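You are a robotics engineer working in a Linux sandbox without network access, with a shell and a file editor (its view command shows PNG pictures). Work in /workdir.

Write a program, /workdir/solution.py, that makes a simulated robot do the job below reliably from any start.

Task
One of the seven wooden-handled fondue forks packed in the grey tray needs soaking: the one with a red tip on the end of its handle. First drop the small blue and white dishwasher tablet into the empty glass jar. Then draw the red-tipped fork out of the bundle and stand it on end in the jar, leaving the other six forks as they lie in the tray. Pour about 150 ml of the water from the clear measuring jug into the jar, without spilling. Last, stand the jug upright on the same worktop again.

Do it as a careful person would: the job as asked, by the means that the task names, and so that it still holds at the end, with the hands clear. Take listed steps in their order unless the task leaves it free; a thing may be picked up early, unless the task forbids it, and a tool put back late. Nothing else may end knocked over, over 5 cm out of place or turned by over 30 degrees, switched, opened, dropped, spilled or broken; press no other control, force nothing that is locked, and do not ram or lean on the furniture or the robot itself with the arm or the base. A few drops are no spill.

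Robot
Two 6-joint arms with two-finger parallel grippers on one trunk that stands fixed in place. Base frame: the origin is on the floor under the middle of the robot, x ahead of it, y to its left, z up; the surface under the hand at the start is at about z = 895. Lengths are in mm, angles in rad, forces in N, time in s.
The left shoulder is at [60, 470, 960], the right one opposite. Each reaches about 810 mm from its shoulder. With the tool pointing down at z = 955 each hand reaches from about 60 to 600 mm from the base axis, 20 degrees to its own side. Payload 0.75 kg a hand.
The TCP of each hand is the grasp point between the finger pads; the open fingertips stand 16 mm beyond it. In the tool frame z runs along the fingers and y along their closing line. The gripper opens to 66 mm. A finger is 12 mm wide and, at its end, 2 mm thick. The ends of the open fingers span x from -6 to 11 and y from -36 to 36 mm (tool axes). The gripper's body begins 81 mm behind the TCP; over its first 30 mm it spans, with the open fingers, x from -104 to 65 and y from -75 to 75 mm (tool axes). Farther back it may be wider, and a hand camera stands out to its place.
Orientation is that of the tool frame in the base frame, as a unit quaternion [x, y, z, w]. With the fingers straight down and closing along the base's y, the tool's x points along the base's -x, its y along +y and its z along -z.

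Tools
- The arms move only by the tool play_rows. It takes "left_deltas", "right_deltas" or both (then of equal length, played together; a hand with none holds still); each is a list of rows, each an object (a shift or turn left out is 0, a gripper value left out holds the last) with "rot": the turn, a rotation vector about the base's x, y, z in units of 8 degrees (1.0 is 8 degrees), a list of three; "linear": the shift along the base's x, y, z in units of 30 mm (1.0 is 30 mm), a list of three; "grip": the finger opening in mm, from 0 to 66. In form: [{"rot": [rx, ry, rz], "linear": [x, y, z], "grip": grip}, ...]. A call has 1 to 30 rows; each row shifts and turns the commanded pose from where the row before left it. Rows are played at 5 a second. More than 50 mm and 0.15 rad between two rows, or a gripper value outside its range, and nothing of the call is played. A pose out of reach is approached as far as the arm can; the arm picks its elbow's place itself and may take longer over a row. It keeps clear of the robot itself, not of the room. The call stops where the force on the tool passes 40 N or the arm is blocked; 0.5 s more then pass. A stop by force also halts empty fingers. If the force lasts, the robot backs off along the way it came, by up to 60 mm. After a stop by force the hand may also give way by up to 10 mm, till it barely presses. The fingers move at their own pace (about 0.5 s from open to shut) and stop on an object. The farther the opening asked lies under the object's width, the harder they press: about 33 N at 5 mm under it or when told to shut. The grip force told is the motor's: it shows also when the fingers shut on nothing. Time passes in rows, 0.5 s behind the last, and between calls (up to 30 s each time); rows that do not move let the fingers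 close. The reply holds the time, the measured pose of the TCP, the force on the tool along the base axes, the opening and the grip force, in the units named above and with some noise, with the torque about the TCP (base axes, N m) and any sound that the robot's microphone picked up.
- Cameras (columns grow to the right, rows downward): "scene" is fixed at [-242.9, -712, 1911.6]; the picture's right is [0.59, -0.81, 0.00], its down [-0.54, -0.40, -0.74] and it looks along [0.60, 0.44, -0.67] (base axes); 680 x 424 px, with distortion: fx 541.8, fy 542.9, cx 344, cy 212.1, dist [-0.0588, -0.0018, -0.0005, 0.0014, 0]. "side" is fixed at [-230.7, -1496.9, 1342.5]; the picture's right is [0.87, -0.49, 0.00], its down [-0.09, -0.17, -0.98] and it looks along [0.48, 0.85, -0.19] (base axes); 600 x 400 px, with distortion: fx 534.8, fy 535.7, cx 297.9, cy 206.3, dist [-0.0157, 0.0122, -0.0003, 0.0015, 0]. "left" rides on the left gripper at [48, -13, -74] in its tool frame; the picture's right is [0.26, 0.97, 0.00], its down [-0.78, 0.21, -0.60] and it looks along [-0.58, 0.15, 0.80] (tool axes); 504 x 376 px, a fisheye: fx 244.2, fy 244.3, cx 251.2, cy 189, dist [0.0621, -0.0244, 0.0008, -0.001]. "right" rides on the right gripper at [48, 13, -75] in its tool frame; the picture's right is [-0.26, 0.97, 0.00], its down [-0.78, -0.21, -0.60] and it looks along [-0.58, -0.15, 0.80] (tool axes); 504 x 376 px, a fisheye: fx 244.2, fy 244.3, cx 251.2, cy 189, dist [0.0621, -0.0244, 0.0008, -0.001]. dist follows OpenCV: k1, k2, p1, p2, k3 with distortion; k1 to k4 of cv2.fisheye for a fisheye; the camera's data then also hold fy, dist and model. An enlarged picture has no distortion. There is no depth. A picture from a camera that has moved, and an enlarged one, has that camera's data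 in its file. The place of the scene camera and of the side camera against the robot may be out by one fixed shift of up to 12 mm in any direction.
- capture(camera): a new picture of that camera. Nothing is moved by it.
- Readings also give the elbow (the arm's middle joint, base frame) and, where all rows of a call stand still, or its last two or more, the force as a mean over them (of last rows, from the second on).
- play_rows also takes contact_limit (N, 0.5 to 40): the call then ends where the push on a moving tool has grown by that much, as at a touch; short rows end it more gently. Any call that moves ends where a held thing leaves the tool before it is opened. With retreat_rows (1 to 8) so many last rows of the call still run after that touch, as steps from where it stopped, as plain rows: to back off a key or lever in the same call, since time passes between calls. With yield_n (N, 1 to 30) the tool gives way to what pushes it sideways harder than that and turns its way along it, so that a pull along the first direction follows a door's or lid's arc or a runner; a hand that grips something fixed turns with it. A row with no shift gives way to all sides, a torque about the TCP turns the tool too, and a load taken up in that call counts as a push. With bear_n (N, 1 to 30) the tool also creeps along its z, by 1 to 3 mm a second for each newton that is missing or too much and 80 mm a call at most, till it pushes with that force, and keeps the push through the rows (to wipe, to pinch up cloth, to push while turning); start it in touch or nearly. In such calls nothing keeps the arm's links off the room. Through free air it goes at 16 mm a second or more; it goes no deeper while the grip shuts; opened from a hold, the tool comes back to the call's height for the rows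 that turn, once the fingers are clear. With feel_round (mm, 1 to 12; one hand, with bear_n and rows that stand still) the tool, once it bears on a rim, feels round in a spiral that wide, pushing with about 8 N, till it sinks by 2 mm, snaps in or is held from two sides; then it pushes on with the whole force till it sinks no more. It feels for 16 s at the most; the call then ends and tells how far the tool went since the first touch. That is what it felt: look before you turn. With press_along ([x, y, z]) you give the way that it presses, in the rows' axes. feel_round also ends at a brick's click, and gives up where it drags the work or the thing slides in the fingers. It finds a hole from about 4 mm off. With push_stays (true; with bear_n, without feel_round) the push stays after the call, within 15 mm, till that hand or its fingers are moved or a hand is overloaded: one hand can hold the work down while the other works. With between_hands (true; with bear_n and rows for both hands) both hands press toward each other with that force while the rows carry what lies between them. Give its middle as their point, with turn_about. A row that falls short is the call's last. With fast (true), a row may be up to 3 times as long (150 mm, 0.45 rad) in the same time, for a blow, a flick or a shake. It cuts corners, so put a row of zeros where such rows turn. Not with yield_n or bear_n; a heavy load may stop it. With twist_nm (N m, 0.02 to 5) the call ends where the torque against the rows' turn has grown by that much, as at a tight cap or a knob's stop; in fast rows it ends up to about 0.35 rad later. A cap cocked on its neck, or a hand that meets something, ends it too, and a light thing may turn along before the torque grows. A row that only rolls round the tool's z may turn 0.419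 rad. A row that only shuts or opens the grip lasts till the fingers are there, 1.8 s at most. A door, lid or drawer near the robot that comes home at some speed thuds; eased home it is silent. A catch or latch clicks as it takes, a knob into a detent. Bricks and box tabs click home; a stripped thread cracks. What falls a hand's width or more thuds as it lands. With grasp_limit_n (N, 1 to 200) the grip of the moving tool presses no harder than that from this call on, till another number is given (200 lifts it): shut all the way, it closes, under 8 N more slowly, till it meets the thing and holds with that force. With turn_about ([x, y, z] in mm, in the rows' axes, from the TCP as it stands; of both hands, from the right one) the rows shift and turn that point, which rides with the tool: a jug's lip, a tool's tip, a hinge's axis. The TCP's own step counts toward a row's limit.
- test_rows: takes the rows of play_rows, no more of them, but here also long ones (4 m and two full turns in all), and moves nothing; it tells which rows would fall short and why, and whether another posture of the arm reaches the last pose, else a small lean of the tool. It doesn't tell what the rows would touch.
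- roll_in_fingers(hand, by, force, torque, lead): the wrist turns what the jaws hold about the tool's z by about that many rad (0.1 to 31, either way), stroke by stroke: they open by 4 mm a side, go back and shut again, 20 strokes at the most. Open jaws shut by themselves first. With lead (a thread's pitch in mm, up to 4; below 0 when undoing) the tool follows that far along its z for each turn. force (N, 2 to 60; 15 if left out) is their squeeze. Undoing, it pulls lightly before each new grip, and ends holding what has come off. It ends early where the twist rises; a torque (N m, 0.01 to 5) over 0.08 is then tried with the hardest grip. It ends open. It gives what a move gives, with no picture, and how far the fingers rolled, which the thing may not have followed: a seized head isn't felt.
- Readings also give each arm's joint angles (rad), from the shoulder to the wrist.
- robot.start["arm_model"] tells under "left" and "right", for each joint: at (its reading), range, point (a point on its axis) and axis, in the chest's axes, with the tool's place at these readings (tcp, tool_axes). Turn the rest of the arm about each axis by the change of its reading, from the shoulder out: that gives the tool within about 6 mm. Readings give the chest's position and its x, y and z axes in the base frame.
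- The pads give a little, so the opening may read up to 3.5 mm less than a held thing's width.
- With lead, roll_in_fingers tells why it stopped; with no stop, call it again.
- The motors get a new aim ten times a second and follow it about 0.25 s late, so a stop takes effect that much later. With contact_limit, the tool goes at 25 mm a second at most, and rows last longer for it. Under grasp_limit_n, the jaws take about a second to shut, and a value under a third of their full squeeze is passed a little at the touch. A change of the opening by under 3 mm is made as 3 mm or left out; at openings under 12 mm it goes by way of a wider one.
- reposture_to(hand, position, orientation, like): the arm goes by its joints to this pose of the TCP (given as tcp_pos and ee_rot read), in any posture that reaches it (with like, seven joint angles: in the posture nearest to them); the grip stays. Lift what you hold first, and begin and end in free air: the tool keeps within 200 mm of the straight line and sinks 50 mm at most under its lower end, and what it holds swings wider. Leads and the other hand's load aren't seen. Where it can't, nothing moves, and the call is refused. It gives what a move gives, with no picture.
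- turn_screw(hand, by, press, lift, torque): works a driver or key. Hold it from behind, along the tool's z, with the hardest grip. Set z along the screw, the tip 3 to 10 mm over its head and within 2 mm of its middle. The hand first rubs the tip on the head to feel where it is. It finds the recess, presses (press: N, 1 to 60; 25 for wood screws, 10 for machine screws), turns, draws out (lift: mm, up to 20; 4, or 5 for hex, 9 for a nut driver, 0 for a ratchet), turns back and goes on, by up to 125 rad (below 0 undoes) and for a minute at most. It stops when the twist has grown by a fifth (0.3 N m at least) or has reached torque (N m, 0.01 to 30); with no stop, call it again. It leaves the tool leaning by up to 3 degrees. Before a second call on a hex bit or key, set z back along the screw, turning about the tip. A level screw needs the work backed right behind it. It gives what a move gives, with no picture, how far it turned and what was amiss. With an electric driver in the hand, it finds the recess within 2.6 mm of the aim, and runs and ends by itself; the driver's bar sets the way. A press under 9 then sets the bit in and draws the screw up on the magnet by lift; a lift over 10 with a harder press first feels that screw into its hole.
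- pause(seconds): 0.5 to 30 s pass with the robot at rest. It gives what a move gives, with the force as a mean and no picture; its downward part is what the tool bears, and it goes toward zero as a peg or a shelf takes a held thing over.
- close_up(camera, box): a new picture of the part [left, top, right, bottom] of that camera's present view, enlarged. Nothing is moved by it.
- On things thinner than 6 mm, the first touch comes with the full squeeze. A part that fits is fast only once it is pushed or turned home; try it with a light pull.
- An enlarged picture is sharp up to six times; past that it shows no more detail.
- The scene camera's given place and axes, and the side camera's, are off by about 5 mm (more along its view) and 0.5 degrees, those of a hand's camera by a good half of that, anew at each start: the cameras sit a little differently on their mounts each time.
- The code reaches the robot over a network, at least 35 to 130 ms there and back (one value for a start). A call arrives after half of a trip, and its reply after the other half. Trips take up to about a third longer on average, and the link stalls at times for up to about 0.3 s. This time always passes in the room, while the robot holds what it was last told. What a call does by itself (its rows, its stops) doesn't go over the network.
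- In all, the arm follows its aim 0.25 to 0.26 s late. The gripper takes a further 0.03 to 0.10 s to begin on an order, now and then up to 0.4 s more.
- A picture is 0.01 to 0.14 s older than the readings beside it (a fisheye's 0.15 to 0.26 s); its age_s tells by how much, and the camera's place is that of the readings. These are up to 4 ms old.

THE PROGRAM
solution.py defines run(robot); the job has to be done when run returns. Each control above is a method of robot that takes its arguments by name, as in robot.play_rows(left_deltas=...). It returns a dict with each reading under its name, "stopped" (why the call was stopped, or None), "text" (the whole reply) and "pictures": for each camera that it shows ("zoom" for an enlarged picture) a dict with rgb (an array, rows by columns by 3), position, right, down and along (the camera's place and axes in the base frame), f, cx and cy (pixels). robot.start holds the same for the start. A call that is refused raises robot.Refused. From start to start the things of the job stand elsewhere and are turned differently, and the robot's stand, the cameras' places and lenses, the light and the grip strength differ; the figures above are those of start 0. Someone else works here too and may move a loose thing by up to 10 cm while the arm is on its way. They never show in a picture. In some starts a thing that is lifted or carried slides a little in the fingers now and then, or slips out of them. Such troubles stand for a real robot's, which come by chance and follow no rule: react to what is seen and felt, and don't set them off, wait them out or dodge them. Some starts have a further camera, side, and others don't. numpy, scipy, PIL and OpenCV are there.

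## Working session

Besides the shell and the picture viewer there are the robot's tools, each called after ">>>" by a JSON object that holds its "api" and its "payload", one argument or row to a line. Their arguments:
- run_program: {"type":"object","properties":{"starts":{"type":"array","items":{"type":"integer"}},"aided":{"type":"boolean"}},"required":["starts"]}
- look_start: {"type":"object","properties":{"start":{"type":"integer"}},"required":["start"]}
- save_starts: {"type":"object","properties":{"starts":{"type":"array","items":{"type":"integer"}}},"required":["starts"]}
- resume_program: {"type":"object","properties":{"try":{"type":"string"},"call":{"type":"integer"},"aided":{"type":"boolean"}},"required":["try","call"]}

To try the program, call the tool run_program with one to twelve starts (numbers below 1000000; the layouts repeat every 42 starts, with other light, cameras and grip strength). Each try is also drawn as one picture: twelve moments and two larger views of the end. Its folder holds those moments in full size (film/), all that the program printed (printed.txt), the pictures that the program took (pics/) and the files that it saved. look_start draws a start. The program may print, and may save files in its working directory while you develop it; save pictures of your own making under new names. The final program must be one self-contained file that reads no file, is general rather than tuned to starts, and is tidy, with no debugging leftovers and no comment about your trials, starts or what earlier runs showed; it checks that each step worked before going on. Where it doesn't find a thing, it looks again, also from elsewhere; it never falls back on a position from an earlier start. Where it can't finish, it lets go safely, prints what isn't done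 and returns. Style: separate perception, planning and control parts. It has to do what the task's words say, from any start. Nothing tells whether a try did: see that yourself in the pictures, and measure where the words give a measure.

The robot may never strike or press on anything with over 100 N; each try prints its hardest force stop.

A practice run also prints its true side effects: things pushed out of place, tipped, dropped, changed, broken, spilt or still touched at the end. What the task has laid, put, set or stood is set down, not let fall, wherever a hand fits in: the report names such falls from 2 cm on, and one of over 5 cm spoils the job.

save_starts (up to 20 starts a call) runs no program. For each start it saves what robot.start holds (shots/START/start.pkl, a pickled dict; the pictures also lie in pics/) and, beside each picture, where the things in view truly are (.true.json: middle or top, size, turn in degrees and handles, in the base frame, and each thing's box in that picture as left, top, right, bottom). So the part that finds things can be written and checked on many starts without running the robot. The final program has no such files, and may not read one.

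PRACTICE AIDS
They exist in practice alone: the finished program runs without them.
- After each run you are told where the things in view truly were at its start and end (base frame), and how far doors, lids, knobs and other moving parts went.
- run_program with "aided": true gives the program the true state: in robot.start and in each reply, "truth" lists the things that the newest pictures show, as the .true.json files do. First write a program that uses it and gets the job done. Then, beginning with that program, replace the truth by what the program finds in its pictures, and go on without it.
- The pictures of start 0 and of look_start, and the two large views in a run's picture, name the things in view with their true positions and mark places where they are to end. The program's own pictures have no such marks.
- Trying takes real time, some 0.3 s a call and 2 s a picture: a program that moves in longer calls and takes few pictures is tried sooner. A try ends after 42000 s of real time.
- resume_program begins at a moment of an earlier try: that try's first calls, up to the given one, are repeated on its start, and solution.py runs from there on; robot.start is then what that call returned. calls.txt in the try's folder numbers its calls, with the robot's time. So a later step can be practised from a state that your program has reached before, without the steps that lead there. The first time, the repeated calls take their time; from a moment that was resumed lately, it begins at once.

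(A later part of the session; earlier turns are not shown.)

```bash
cd /workdir; ls runs/047_start1090; ls runs/047_start1090/pics | head -100
```

```text
calls.txt
film
film.png
log.txt
pics
printed.txt
rec.pkl
solution.py
spy.pkl
000_left.json
000_left.png
000_right.json
000_right.png
000_scene.json
000_scene.png
000_side.json
000_side.png
004_zoom.json
004_zoom.png
005_zoom.json
005_zoom.png
006_zoom.json
006_zoom.png
007_zoom.json
007_zoom.png
010_right.json
010_right.png
012_right.json
012_right.png
015_right.json
015_right.png
017_right.json
017_right.png
021_left.json
021_left.png
024_left.json
024_left.png
026_left.json
026_left.png
029_left.json
029_left.png
036_left.json
036_left.png
037_zoom.json
037_zoom.png
044_left.json
044_left.png
046_zoom.json
046_zoom.png
059_right.json
059_right.png
060_zoom.json
060_zoom.png
061_zoom.json
061_zoom.png
069_right.json
069_right.png
070_zoom.json
070_zoom.png
071_zoom.json
071_zoom.png
076_right.json
076_right.png
077_zoom.json
077_zoom.png
084_zoom.json
084_zoom.png
085_zoom.json
085_zoom.png
086_zoom.json
086_zoom.png
087_zoom.json
087_zoom.png
090_right.json
090_right.png
094_right.json
094_right.png
097_right.json
097_right.png
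101_right.json
101_right.png
107_left.json
107_left.png
111_left.json
111_left.png
114_left.json
114_left.png
117_left.json
117_left.png
124_left.json
124_left.png
125_zoom.json
125_zoom.png
133_left.json
133_left.png
134_zoom.json
134_zoom.png
144_left.json
144_left.png
145_zoom.json
145_zoom.png
155_left.json
155_left.png
156_zoom.json
156_zoom.png
158_right.json
158_right.png
159_zoom.json
159_zoom.png
```

```bash
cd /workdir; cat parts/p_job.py
```

```text
# ======================================================================================
# Control: the job, step by step
# ======================================================================================

WANTED = 150.0  # ml to pour
JAR_SLACK, JUG_SLACK = 15.0, 25.0  # by how much less it may seem to be, as seen in the jar and as missed in the jug
ATTEMPTS = 8
MOVED = 12.0  # a thing farther than this from where it was seen has been moved


class Load:
    """What a hand holds: the tool in its frame, the opening that lets it go, where it may be set down, and its shape."""

    def __init__(self, arm, grasp, opening, place, body):
        self.arm, self.opening, self.place, self.body = arm, opening, place, body
        self.grasp = self.first_grasp = grasp

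    @property
    def pose(self):
        return self.arm.pose @ inverse(self.grasp)


def need(value, trouble):
    if value is None:
        raise Trouble(trouble)
    return value


class Job:
    def __init__(self, robot):
        self.arms = [Arm(robot, side) for side in ("right", "left")]
        self.eyes = Eyes(robot, self.arms)
        self.scene = None
        self.tablet_dropped = False
        self.stood = None  # how the fork was last known to stand in the jar
        self.home, self.restagings = None, 0  # where the jug stood before it was first lifted, and how often it was set elsewhere
        self.doubted = []  # where a glance has missed the jug; if a whole look finds it there again, that holds
        self.full = self.water = None  # ml in the jug, before any pouring and now
        self.levels, self.pours = [], 0  # the water levels seen since the last pouring, and how many pourings there were
        self.last_looks = []  # pictures from near by of how the last step ended
        self.chosen = None  # the arm and the grasp of the present attempt

    @property
    def load(self):
        return next((arm.load for arm in self.arms if arm.load), None)

    # ---- moving

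    @staticmethod
    def go(arm, route, speed, turn_speed, grip=None):
        """Follow a free way. The joints' friction can pass for a push, so after one stop it goes on slowly."""
        trouble = f"the {arm.side} arm finds no free way"
        try:
            arm.follow(need(route(), trouble), speed, turn_speed, grip)
        except Stopped as stop:
            print("Going on slowly:", stop)  #DBG
            arm.follow(need(route(), trouble), speed / 3, turn_speed / 3, grip)

    def travel(self, arm, goal, opening, grip=None):
        """Go to joint angles or a pose."""
        q, space = goal if goal.ndim == 1 else arm.kinematics.solve(goal), self.scene.space(arm, opening, arm.held)
        if np.isnan(q).any() or space.clearance(arm.q[None])[0] < -5:
            raise Trouble(f"the {arm.side} arm cannot set out")
        self.go(arm, lambda: space.joint_route(arm.q, q), *((120, 0.45) if arm.load else (180, 0.55)), grip)

    def park(self, arm):
        q = Eyes.posture(arm, *Eyes.PARK)
        if np.abs(q - arm.q).max() > 0.1:
            self.travel(arm, q, arm.opening)
        if arm.opening < 60:
            arm.grip(66)

    def carry_jug(self, goal):
        load = self.load
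        self.go(load.arm, lambda: carrying_route(self.scene, load.arm, load.grasp, load.pose, goal), 80, 0.35)

    def pick_up(self, load, least, most):
        """Shut the fingers and lift; the opening has to stay between least and most."""
        arm, start = load.arm, load.arm.pose
        if not least < arm.grip(0) < most:
            print("      missed", arm.opening)  #DBG
            self.back_off(arm, load.opening, start)
            raise Trouble("the fingers missed their hold")
        arm.load, arm.holding = load, True
        seq = [arm.opening]  #DBG
        for height, speed in ((22, 30), (CARRY_HEIGHT, 60)):
            arm.straight(shifted(start, height * Z), speed)
            seq.append(arm.opening); height > 30 and print("      opening", seq)  #DBG
            if not least < arm.opening < most:
                print("      opening", seq)  #DBG
                self.lower(start @ inverse(load.grasp))
                raise Trouble("the hold did not bear")

    def let_go(self, opening):
        arm = self.load.arm
        arm.load, arm.holding = None, False
        arm.grip(opening)

    def back_off(self, arm, opening, T):
        """Open the fingers and draw them out from round a thing, by way of the pose in which they lie free of it."""
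        arm.grip(opening)
        arm.settle(T, 3, 3)
        arm.straight(withdrawn(T, 30), speed=40)
        arm.settle(withdrawn(T, 65), 8)

    def lower(self, place):
        """Bring the load down on a place under it, let go and back off."""
        load, arm = self.load, self.load.arm
        short = arm.creep(place @ load.grasp, -Z, 7, 8)
        print("   put down", place[:2, 3].round(), round(short, 1))  #DBG
        self.let_go(load.opening)
        slid = np.clip(arm.pose[2, 3] - (place @ load.first_grasp)[2, 3], 0, 25 * (load.body is JUG_BALLS))
        self.back_off(arm, load.opening, shifted(arm.pose, -slid * Z))

    def put_down(self, exactly=False):
        """Set what is held on its place, or the jug near it, and back off."""
        scene, load, arm, place = self.scene, self.load, self.load.arm, self.load.place
        self.park(scene.other(arm))
        if arm.burdened:
            place = plan_setting_down(scene, arm, load.grasp, load.opening, place, exactly)
            if place is None:
                load.grasp = load.first_grasp
                place = need(plan_setting_down(scene, arm, load.grasp, load.opening, load.place, exactly), "there is no room for the jug")
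            scene.jug = place
            self.carry_jug(shifted(place, CARRY_HEIGHT * Z))
        else:
            self.travel(arm, shifted(place, CARRY_HEIGHT * Z) @ load.grasp, arm.opening)
        arm.straight(shifted(place, 25 * Z) @ load.grasp)
        arm.settle(shifted(place, 25 * Z) @ load.grasp, 3, 2)
        self.lower(place)

    def clear_hands(self):
        """From wherever a step broke off: draw the hands out, put down what is held, and park."""
        for arm in self.arms:
            arm.holding = False
            arm.wait(0.5)
            if arm.load and arm.opening < arm.EMPTY:
                self.let_go(arm.opening)
            space = self.scene.space(arm, arm.opening, arm.held, without=["other arm"])
            for _ in range(6):
                out = shifted(arm.pose, 30 * Z) if arm.load else withdrawn(arm.pose, 30)
                if space.clearance(arm.q[None])[0] > 8 or ease(arm.kinematics, arm.kinematics.solve(out)) < 0.05:
                    break
                arm.straight(out, speed=40)
        if self.load:
            self.put_down()
        for arm in self.arms:
            self.park(arm)

    def recover(self):
        for _ in range(2):
            try:
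                return self.clear_hands()
            except Trouble as mishap:
                print(f"While clearing the hands: {mishap}.")
        return self.clear_hands()

    # ---- looking

    def take_in(self, cameras):
        """Make the scene anew from pictures of the whole worktop; tells what is not to be seen, if anything."""
        covers = [Cover(camera) for camera in cameras]
        jar, jug = find_vessels(cameras, covers)
        if jar is None:
            return "the jar or the jug"
        in_jar = tablet_in(jar, cameras)
        tablet = None if self.tablet_dropped else find_tablet(cameras, jar, 0.6 if in_jar is None else 0.8)
        fork = find_fork(cameras)
        stood = standing_fork(jar, cameras, fork, self.stood)
        self.stood = self.stood if stood is None else stood
        scene = self.scene = Scene(self.arms, *covered_cells(covers, Room.CELL), tablet, fork, jar, jug)
        scene.tablet_in_jar, scene.fork_in_jar = in_jar, stood
        self.tablet_dropped = self.tablet_dropped or (tablet is None and in_jar is not None)
        self.levels += jug_levels(jug, cameras)
        self.water = jug_volume(np.median(self.levels)) if self.levels else self.water
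        print("   found", [None if T is None else T[:2, 3].round().tolist() for T in (scene.tablet, scene.fork, jar, jug)], round(yaw_of(jug) / DEG), "in jar", scene.tablet_in_jar is not None, scene.fork_in_jar is not None, "water", self.water and round(self.water))  #DBG
        missing = {"the tablet": tablet is None and not self.tablet_dropped, "the water": self.water is None,
                   "the red-tipped fork": scene.fork is None and scene.fork_in_jar is None}
        return next((name for name, lost in missing.items() if lost), None)

    def tour(self, places):
        """The pictures that both hands take from those of some places that are free."""
        cameras = []
        for arm in self.arms:
            for place in places:
                q = Eyes.posture(arm, *place)
                if self.scene is None:
                    arm.follow([q])
                elif self.scene.space(arm, 66).clearance(q[None])[0] > 25:
                    self.travel(arm, q, 66)
                cameras += self.eyes.from_hand(arm)
            if self.scene is None:
                arm.follow([Eyes.posture(arm, *place) for place in (Eyes.SURVEY[0], Eyes.PARK)])
            self.park(arm)
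        return cameras

    def look_over(self):
        """Find all things, from above and with both hands; where one is missing, from further places too."""
        if self.scene is None:
            cameras = self.eyes.survey()
        else:
            for arm in self.arms:
                self.park(arm)
            cameras = self.eyes.whole_worktop() + self.tour(Eyes.SURVEY)
        cameras, self.last_looks = cameras + self.last_looks, []
        missing = self.take_in(cameras) and self.take_in(cameras + self.tour(Eyes.FURTHER))
        if missing:
            raise Trouble(f"{missing} is nowhere to be seen")

    def post(self, worker, poses, sights, across=None):
        """Bring the free hand to where it can watch the worker at the jar; returns its arm."""
        q = need(plan_post(self.scene, worker, poses, sights, across), "the jar cannot be watched from anywhere")
        self.travel(self.scene.other(worker), q, 66)
        return self.scene.other(worker)

    def look_at_jar(self, watcher):
        """Find the jar anew; tells how far it is from where it was thought to be."""
        scene, last = self.scene, self.scene.jar
        centre = apply(last, 65 * Z)
        cameras = self.eyes.from_hand(watcher, centre, 100) + self.eyes.from_above(centre, 190)
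        scene.jar = need(refind_vessel(jar_outline, last, scene.jug, cameras), "the jar is not to be seen")
        return apart(scene.jar, last)

    # ---- the tablet

    def take_tablet(self):
        tablet = self.scene.tablet
        arm, grasp, width = need(plan_tablet(self.scene), "the tablet is out of reach")
        self.chosen = arm, grasp
        self.travel(arm, shifted(tablet @ grasp, 90 * Z), width + 16, grip=width + 16)
        arm.straight(backed(tablet @ grasp, 60))
        for back in (24, 0):
            cameras = self.eyes.from_hand(arm, tablet[:3, 3], 50)
            tablet = refind_tablet(tablet, cameras)
            if tablet is None:
                self.last_looks = cameras[:1]
                raise Moved("tablet")
            G = backed(tablet @ grasp, back)
            arm.creep(G, G[:3, 2], 12)
        self.pick_up(Load(arm, grasp, width + 16, tablet, TABLET_BALLS), width - 5, width + 5)

    def drop_tablet(self):
        self.take_tablet()
        scene, arm = self.scene, self.load.arm
        for _ in range(ATTEMPTS):
            self.park(scene.other(arm))
            R = need(plan_drop(scene, arm), "the jar is out of reach")
            poses = drop_poses(scene.jar, R)
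            self.travel(arm, poses[0], arm.opening)
            watcher = self.post(arm, poses, poses[:, :3, 3])
            if self.look_at_jar(watcher) > MOVED:
                continue
            over, inside = drop_poses(scene.jar, R)
            arm.creep(inside, -Z, 20, 3)
            if self.look_at_jar(watcher) < 8:
                self.let_go(arm.opening + 9)
                arm.straight(over)
                self.last_looks = self.eyes.from_hand(watcher, apply(scene.jar, 30 * Z), 70)[-1:]
                return
            arm.straight(over)
        raise Trouble("the jar does not stay in its place")

    # ---- the fork

    def take_fork(self, holds):
        fork = self.scene.fork
        arm, grasp = self.chosen = need(plan_fork(self.scene, holds), "the fork is out of reach")
        self.travel(arm, fork_poses(fork, grasp)[0], FORK_OPENING, grip=FORK_OPENING)
        for stage in ("over", "down", "shut"):
            cameras = self.eyes.from_hand(arm, apply(fork, 40 * Z), 60)
            seen = refind_fork(fork, cameras)
            if seen is None or apart(seen, fork) > (MOVED if stage == "over" else 5) or seen[:3, 2] @ fork[:3, 2] < 0.98:
                self.last_looks = cameras[:1]
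                raise Moved("fork")
            print("   fork", stage, arm.side, round(np.arccos(grasp[2, 2]) / DEG), (difference(arm.pose, seen @ grasp)[:3] @ seen[:3, :3]).round(1), round(apart(seen, fork), 1)) if stage == "shut" else None  #DBG
            fork = seen
            _, over, G = fork_poses(fork, grasp)
            if stage == "over":
                arm.straight(shifted(over, 14 * Z), speed=40)
                arm.creep(over, -Z, 7, 1.2)
            elif stage == "down" and arm.creep(G, -Z, 5, 1.5) > 4.5:
                raise Trouble("the fingers do not get between the forks")
        self.pick_up(Load(arm, grasp, FORK_OPENING, fork, FORK_BALLS), 5, 13)

    def look_at_fork(self, watcher):
        """Find how the fork lies in the fingers now."""
        arm, fork = self.load.arm, self.load.pose
        cameras = self.eyes.from_hand(arm, apply(fork, 45 * Z), 60, trim=False)
        cameras += self.eyes.from_hand(watcher, apply(fork, 60 * Z), 80)
        seen = need(held_fork(fork, cameras), "the red tip is not to be seen in the fingers")
        print("   held", (apply(inverse(fork) @ seen, [[0, 0, 0], [0, 0, FORK_LENGTH]]) - [[0, 0, 0], [0, 0, FORK_LENGTH]]).round(1).tolist())  #DBG
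        self.load.grasp = inverse(seen) @ arm.pose

    def stand_fork(self):
        scene = self.scene
        holds = footholds(scene)
        self.take_fork(holds)
        arm, load = self.load.arm, self.load
        for _ in range(ATTEMPTS):
            self.park(scene.other(arm))
            score, poses = plan_standing(scene, arm, load.grasp, holds)
            if not np.isfinite(score):
                raise Trouble("the fork cannot be brought over the jar")
            last, forks = scene.jar, poses[:4] @ inverse(load.grasp)
            self.travel(arm, poses[0], 10)
            sights = np.concatenate([apply(fork, np.outer([0, 50, 100], Z)) for fork in forks[[0, 3]]])
            watcher = self.post(arm, poses, sights)
            self.look_at_fork(watcher)
            if self.look_at_jar(watcher) < MOVED:
                break
        else:
            raise Trouble("the jar does not stay in its place")
        entry, mouth, middle, down = [shifted(fork, (scene.jar - last)[:3, 3]) @ load.grasp for fork in forks]
        arm.settle(entry, 2.5)
        arm.straight(mouth, speed=40)
        arm.straight(middle, speed=40)
        arm.settle(middle, 3, 2)
        arm.straight(shifted(down, 12 * Z), speed=30)
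        arm.creep(down, -Z, 6, 2.5)
        print("   down", difference(arm.pose, down)[:3].round(1), "prongs", (apply(load.pose, FORK_LENGTH * Z) - scene.jar[:3, 3]).round(1))  #DBG
        self.let_go(FORK_OPENING)
        scene.fork_in_jar = self.stood = inverse(scene.jar) @ down @ inverse(load.grasp)
        arm.grip(44)
        arm.straight(backed(down, 45), speed=40)
        self.park(arm)
        self.last_looks = self.eyes.from_hand(watcher)

    # ---- the jug

    def take_jug(self, arm, grasp, opening, place):
        scene, self.chosen = self.scene, (arm, grasp)
        G, centre = scene.jug @ grasp, apply(scene.jug, [-25, 0, 70])
        self.travel(arm, withdrawn(G, 65), opening, grip=opening)
        for back, goal in ((65, 30), (30, 0)):
            cameras = self.eyes.from_hand(arm, centre, 100, trim=False) + self.eyes.from_above(centre, 170)
            seen = refind_vessel(jug_body_outline, scene.jug, scene.jar, cameras)
            if (seen is None or apart(seen, scene.jug) > MOVED) and all(apart(scene.jug, T) > 5 for T in self.doubted):
                self.doubted.append(scene.jug)
                scene.jug = scene.jug if seen is None else with_handle(seen, cameras)
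                arm.straight(withdrawn(G, 65), speed=40)
                raise Moved("jug")
            arm.creep(withdrawn(G, goal), unit((withdrawn(G, goal) - withdrawn(G, back))[:3, 3]), 12, 2)
        self.pick_up(Load(arm, grasp, opening, place, JUG_BALLS), *((5.5, 13) if by_handle(grasp) else (1.6, 9)))
        self.load.grasp = sagged(grasp)

    def look_at_jug(self, watcher):
        """Find how the jug lies in the fingers now; tells whether it was seen there, and not swung round."""
        load, centre = self.load, apply(self.load.pose, [-20, 0, 70])
        cameras = self.eyes.from_hand(watcher, centre, 105, trim=watcher is not load.arm)[-1:] + self.eyes.from_above(centre, 130)
        seen = held_jug(load.pose, load.arm.pose, cameras)
        if seen is not None:
            load.grasp = inverse(seen) @ load.arm.pose
        return seen is not None and np.linalg.norm(difference(load.grasp, load.first_grasp)[3:]) < 22 * DEG

    def tip(self, direction, tilt, turn_speed):
        """Turn the jug about its lip to a tilt."""
        arm, now = self.load.arm, np.arccos(self.load.pose[2, 2])
        tilts = np.linspace(now, tilt, int(abs(tilt - now) / 0.05) + 2)[1:]
        arm.follow(arm.joints_along([pouring_pose(self.scene.jar, direction, t) @ self.load.grasp for t in tilts]), 150, turn_speed)

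    def dip(self, direction, watcher):
        """Dip briskly to the tilt at which the jug keeps just what is to stay in it; once more if too little arrives."""
        load, beyond, centre = self.load, 2 * DEG, apply(self.scene.jar, 25 * Z)
        for _ in range(2):
            end, self.water = brim_tilt(self.full - WANTED) + beyond, self.full - WANTED
            self.tip(direction, end, 0.3)
            load.arm.wait(2)
            print("   read tilt %.1f of %.1f" % (np.arccos(load.pose[2, 2]) / DEG, end / DEG), "lip", (apply(load.pose, JUG_LIP) - apply(self.scene.jar, JAR_HEIGHT * Z)).round(1))  #DBG
            self.tip(direction, end - 14 * DEG, 0.5)
            load.arm.wait(1.5)
            poured = jar_volume(self.scene.jar, self.eyes.from_hand(watcher, centre, 60)[1:] + self.eyes.from_above(centre, 70))
            print("   in the jar", poured and round(poured))  #DBG
            if poured is None or abs(poured - WANTED) > 60:
                return
            self.water, beyond = self.full - poured, end - brim_tilt(self.full - poured)
            if poured > WANTED - JAR_SLACK:
                return

    def pour(self, direction):
        """Bring the lip over the jar, with the free hand watching, till the water is near it; then pour."""
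        scene, load, arm = self.scene, self.load, self.load.arm
        ready = brim_tilt(self.water) - 8 * DEG
        self.carry_jug(pouring_pose(scene.jar, direction, 0))
        jugs = np.array([pouring_pose(scene.jar, direction, tilt * DEG) for tilt in (0, 30, 55, 70, 88)])
        sights = apply(jugs[2], [(48, 0, 140), (-48, 0, 140), (43, 0, 0), (-43, 0, 0), (45, 0, 70), (-45, 0, 70)])
        watcher = self.post(arm, jugs @ load.grasp, sights, direction)
        try:
            for tilt in (0, 30 * DEG, ready - 8 * DEG, ready):
                if tilt:
                    self.tip(direction, tilt, 0.3)
                if tilt in (0, ready) and self.look_at_jar(watcher) > MOVED:
                    raise Moved("jar")
                if not self.look_at_jug(watcher):
                    raise Trouble("the jug does not lie in the fingers as it should")
                arm.settle(pouring_pose(scene.jar, direction, tilt) @ load.grasp, 2.5)
            if np.linalg.norm(apply(load.pose, JUG_LIP) - apply(pouring_pose(scene.jar, direction, ready), JUG_LIP)) > 9:
                raise Trouble("the jug's lip does not come over the jar")
            print("   water %.0f ready %.1f [%d]" % (self.water, ready / DEG, len(self.eyes.robot.log)))  #DBG
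            self.full, self.levels, self.pours = self.full or self.water, [], self.pours + 1
            self.dip(direction, watcher)
        finally:
            self.tip(direction, 0, 0.4)
        self.look_at_jug(watcher)

    def fill_jar(self):
        """Pour, or else first set the jug where its handle can be taken from the side."""
        scene = self.scene
        self.home = scene.jug if self.home is None else self.home
        restaging, pour = plan_jug(scene, self.restagings)
        if restaging:
            print("   restage", restaging[0].side, restaging[1][:3, 3].round(), restaging[3][:2, 3].round(), round(yaw_of(restaging[3]) / DEG))  #DBG
            self.take_jug(*restaging)
            self.restagings += 1
            self.look_at_jug(restaging.arm)
        elif pour:
            print("   pour", pour.arm.side, pour.grasp[:3, 3].round(), round(pour.direction / DEG), round(pour.worth, 1))  #DBG
            self.take_jug(pour.arm, pour.grasp, HANDLE_OPENING, self.home)
            self.look_at_jug(pour.arm)
            self.pour(pour.direction)
        else:
            raise Trouble("the jug is out of reach")
        self.put_down(exactly=bool(restaging))

    # ---- the whole

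    def still_to_do(self):
        """The steps whose outcome has not been seen, in their order, each with its words."""
        steps = [(self.tablet_dropped, self.drop_tablet, "dropping the tablet into the jar"),
                 (self.scene and self.scene.fork_in_jar is not None, self.stand_fork, "standing the fork in the jar"),
                 (self.pours > 1 or (self.pours and self.full - self.water > WANTED - JUG_SLACK), self.fill_jar, "pouring the water")]
        return [(step, words) for done, step, words in steps if not done]

    def carry_out(self):
        """After each step, and after each mishap, look at everything and go on from what is seen."""
        tried, failures = Counter(), defaultdict(list)
        self.look_over()
        while self.still_to_do():
            step, words = self.still_to_do()[0]
            tried[words] += 1
            if tried[words] > ATTEMPTS:
                raise Trouble(f"{words} did not succeed")
            print("==", step.__name__, "[%d]" % len(self.eyes.robot.log))  #DBG
            self.scene.failures, self.chosen = failures[words], None
            try:
                step()
            except Trouble as mishap:
                print(f"While {words}: {mishap}.")
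                print("   at [%d]" % len(self.eyes.robot.log))  #DBG
                if self.chosen and (tried[words] > 1 or not isinstance(mishap, Moved)):
                    failures[words].append(self.chosen)
                self.recover()
            self.look_over()


def run(robot):
    job = Job(robot)
    try:
        job.carry_out()
        print(f"Done: the tablet and the fork are in the jar, with about {job.full - job.water:.0f} ml of water.")
    except (Trouble, robot.Refused) as trouble:
        undone = [words for _, words in job.still_to_do()]
        print(f"Given up: {trouble}. Not done: {'; '.join(undone) or 'the last check'}.")
        try:
            if job.scene:
                job.recover()
        except (Trouble, robot.Refused) as trouble:
            print(f"The hands could not be cleared either: {trouble}.")
```

```bash
cd /workdir; sed -n '195,225p' runs/047_start1090/calls.txt | cut -c1-200; ls runs/047_start1090/pics | tail -60 | grep png | tr '\n' ' '; ls runs/048_start1090/pics | grep png | tr '\n' ' '
```

```text
195 373.7 s play_rows
196 375.4 s play_rows
197 376.5 s pause
198 376.5 s capture
199 376.6 s close_up
200 376.6 s close_up
201 378.5 s play_rows
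202 380.2 s play_rows
203 381.2 s play_rows
204 382.3 s play_rows
205 384.5 s play_rows
206 387.1 s play_rows
207 388.1 s pause
208 388.1 s capture
209 388.2 s close_up
210 388.3 s close_up
211 394.1 s play_rows
212 399.1 s play_rows
213 401.4 s play_rows
214 402.4 s play_rows
215 403.3 s play_rows
216 404.3 s play_rows
217 405.2 s play_rows
218 406.2 s play_rows
219 407.1 s play_rows
220 408.3 s play_rows
221 409.2 s play_rows
222 410.2 s play_rows
223 411.2 s play_rows
224 413.3 s play_rows
225 415.3 s play_rows
310_zoom.png 320_left.png 321_zoom.png 322_zoom.png 327_right.png 328_zoom.png 329_zoom.png 331_right.png 332_zoom.png 333_zoom.png 354_zoom.png 355_zoom.png 356_zoom.png 357_zoom.png 360_right.png 363_right.png 366_right.png 369_right.png 375_left.png 378_left.png 381_left.png 384_left.png 389_right.png 392_right.png 395_right.png 398_right.png 403_left.png 407_left.png 410_left.png 413_left.png 244_zoom.png 246_zoom.png 248_zoom.png 250_zoom.png 252_zoom.png 253_right.png 
```

```bash
cd /workdir; ls runs/047_start1090/pics | grep png | awk -F_ '$1>=185 && $1<=300' | tr '\n' ' '; grep -n "" runs/047_start1090/log.txt | cut -c1-220 | tail -40; cat > /tmp/mos.py <<'E'
import sys
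from PIL import Image
out=sys.argv[1]; W=int(sys.argv[2]); n=int(sys.argv[3]); fs=sys.argv[4:]
ims=[Image.open(f).convert('RGB') for f in fs]
ims=[i.resize((W,int(i.height*W/i.width))) for i in ims]
H=max(i.height for i in ims)
m=Image.new('RGB',(W*n,H*((len(ims)+n-1)//n)))
for k,i in enumerate(ims): m.paste(i,((k%n)*W,(k//n)*H))
m.save(out)
E
```

```text
185_zoom.png 186_zoom.png 187_zoom.png 190_right.png 194_right.png 197_right.png 200_right.png 206_left.png 209_left.png 212_left.png 216_left.png 222_right.png 223_zoom.png 224_zoom.png 230_right.png 231_zoom.png 232_zoom.png 241_right.png 242_zoom.png 243_zoom.png 263_zoom.png 265_zoom.png 266_zoom.png 267_zoom.png 270_right.png 273_right.png 276_right.png 279_right.png 285_left.png 288_left.png 291_left.png 294_left.png 300_left.png 18:      levels [51.2, 51.0, 51.0, 50.3, 50.7, 49.0]
19:   found [None, [320.0, 47.0], [498.0, 37.0], [472.0, -106.0]] 167 in jar True False water 236
20:== stand_fork [98]
21:      wood [49.]
22:      wood [40.]
23:      wood [31.]
24:   fork shut left 65 [ 0.3 -0.2  0.6] 0.9
25:      opening [8.8, 8.8, 8.8]
26:   held [[-1.3, -0.6, 0.4], [-0.4, 3.9, 0.4]]
27:      refind 1.2 [0.0, 0.6]
28:   down [ 0.4 -0.8  2.2] prongs [-23.7 -16.2  10.6]
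29:      tablet shares [1.0, 1.0, 1.0, 0.0, 0.92, 0.54, 0.92, 1.0, 0.75, 1.0, 0.92]
30:      wood [54. 56. 57.]
31:      standing votes 3.95 rival 1.97 13
32:      levels [51.1, 51.0, 50.0, 50.8, 49.5, 50.8]
33:   found [None, [646.0, -22.0], [498.0, 37.0], [472.0, -106.0]] 167 in jar True True water 235
34:== fill_jar [187]
35:   restage right [-87.  -8.  79.] [322. 194.] 120
36:      refind 1.21 [-1.2, -1.1]
37:      refind 1.31 [-0.8, -1.6]
38:      opening [7.8, 7.6, 7.6]
39:      held 1.32 1 [-2  0  2  0  0  1] tilt 4.9
40:   put down [322. 194.] 14.4
41:      tablet shares [1.0, 1.0, 1.0, 0.96, 0.75, 0.96, 0.92, 1.0, 0.75, 1.0]
42:      wood [61. 64. 65.]
43:      standing votes 3.94 rival 1.97 12
44:      levels []
45:   found [None, [646.0, -22.0], [498.0, 37.0], [325.0, 202.0]] 114 in jar True True water 235
46:== fill_jar [260]
47:   pour left [-87.  -8.  76.] 45 5.2
48:      refind 1.54 [-0.2, -0.1]
49:      refind 1.38 [-0.2, -0.1]
50:      opening [10.2, 8.8, 8.8]
51:      held 1.18 1 [-5 -3  0  1  2  0] tilt 7.4
52:      refind 1.13 [-0.7, 0.7]
53:      held 0.65 51 [-23  14 -16 -16  11  29] tilt 18.8
54:While pouring the water: the jug does not lie in the fingers as it should.
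55:   at [297]
56:   put down [ 472. -106.] -0.3
57:Given up: the jar or the jug is nowhere to be seen. Not done: pouring the water.
```

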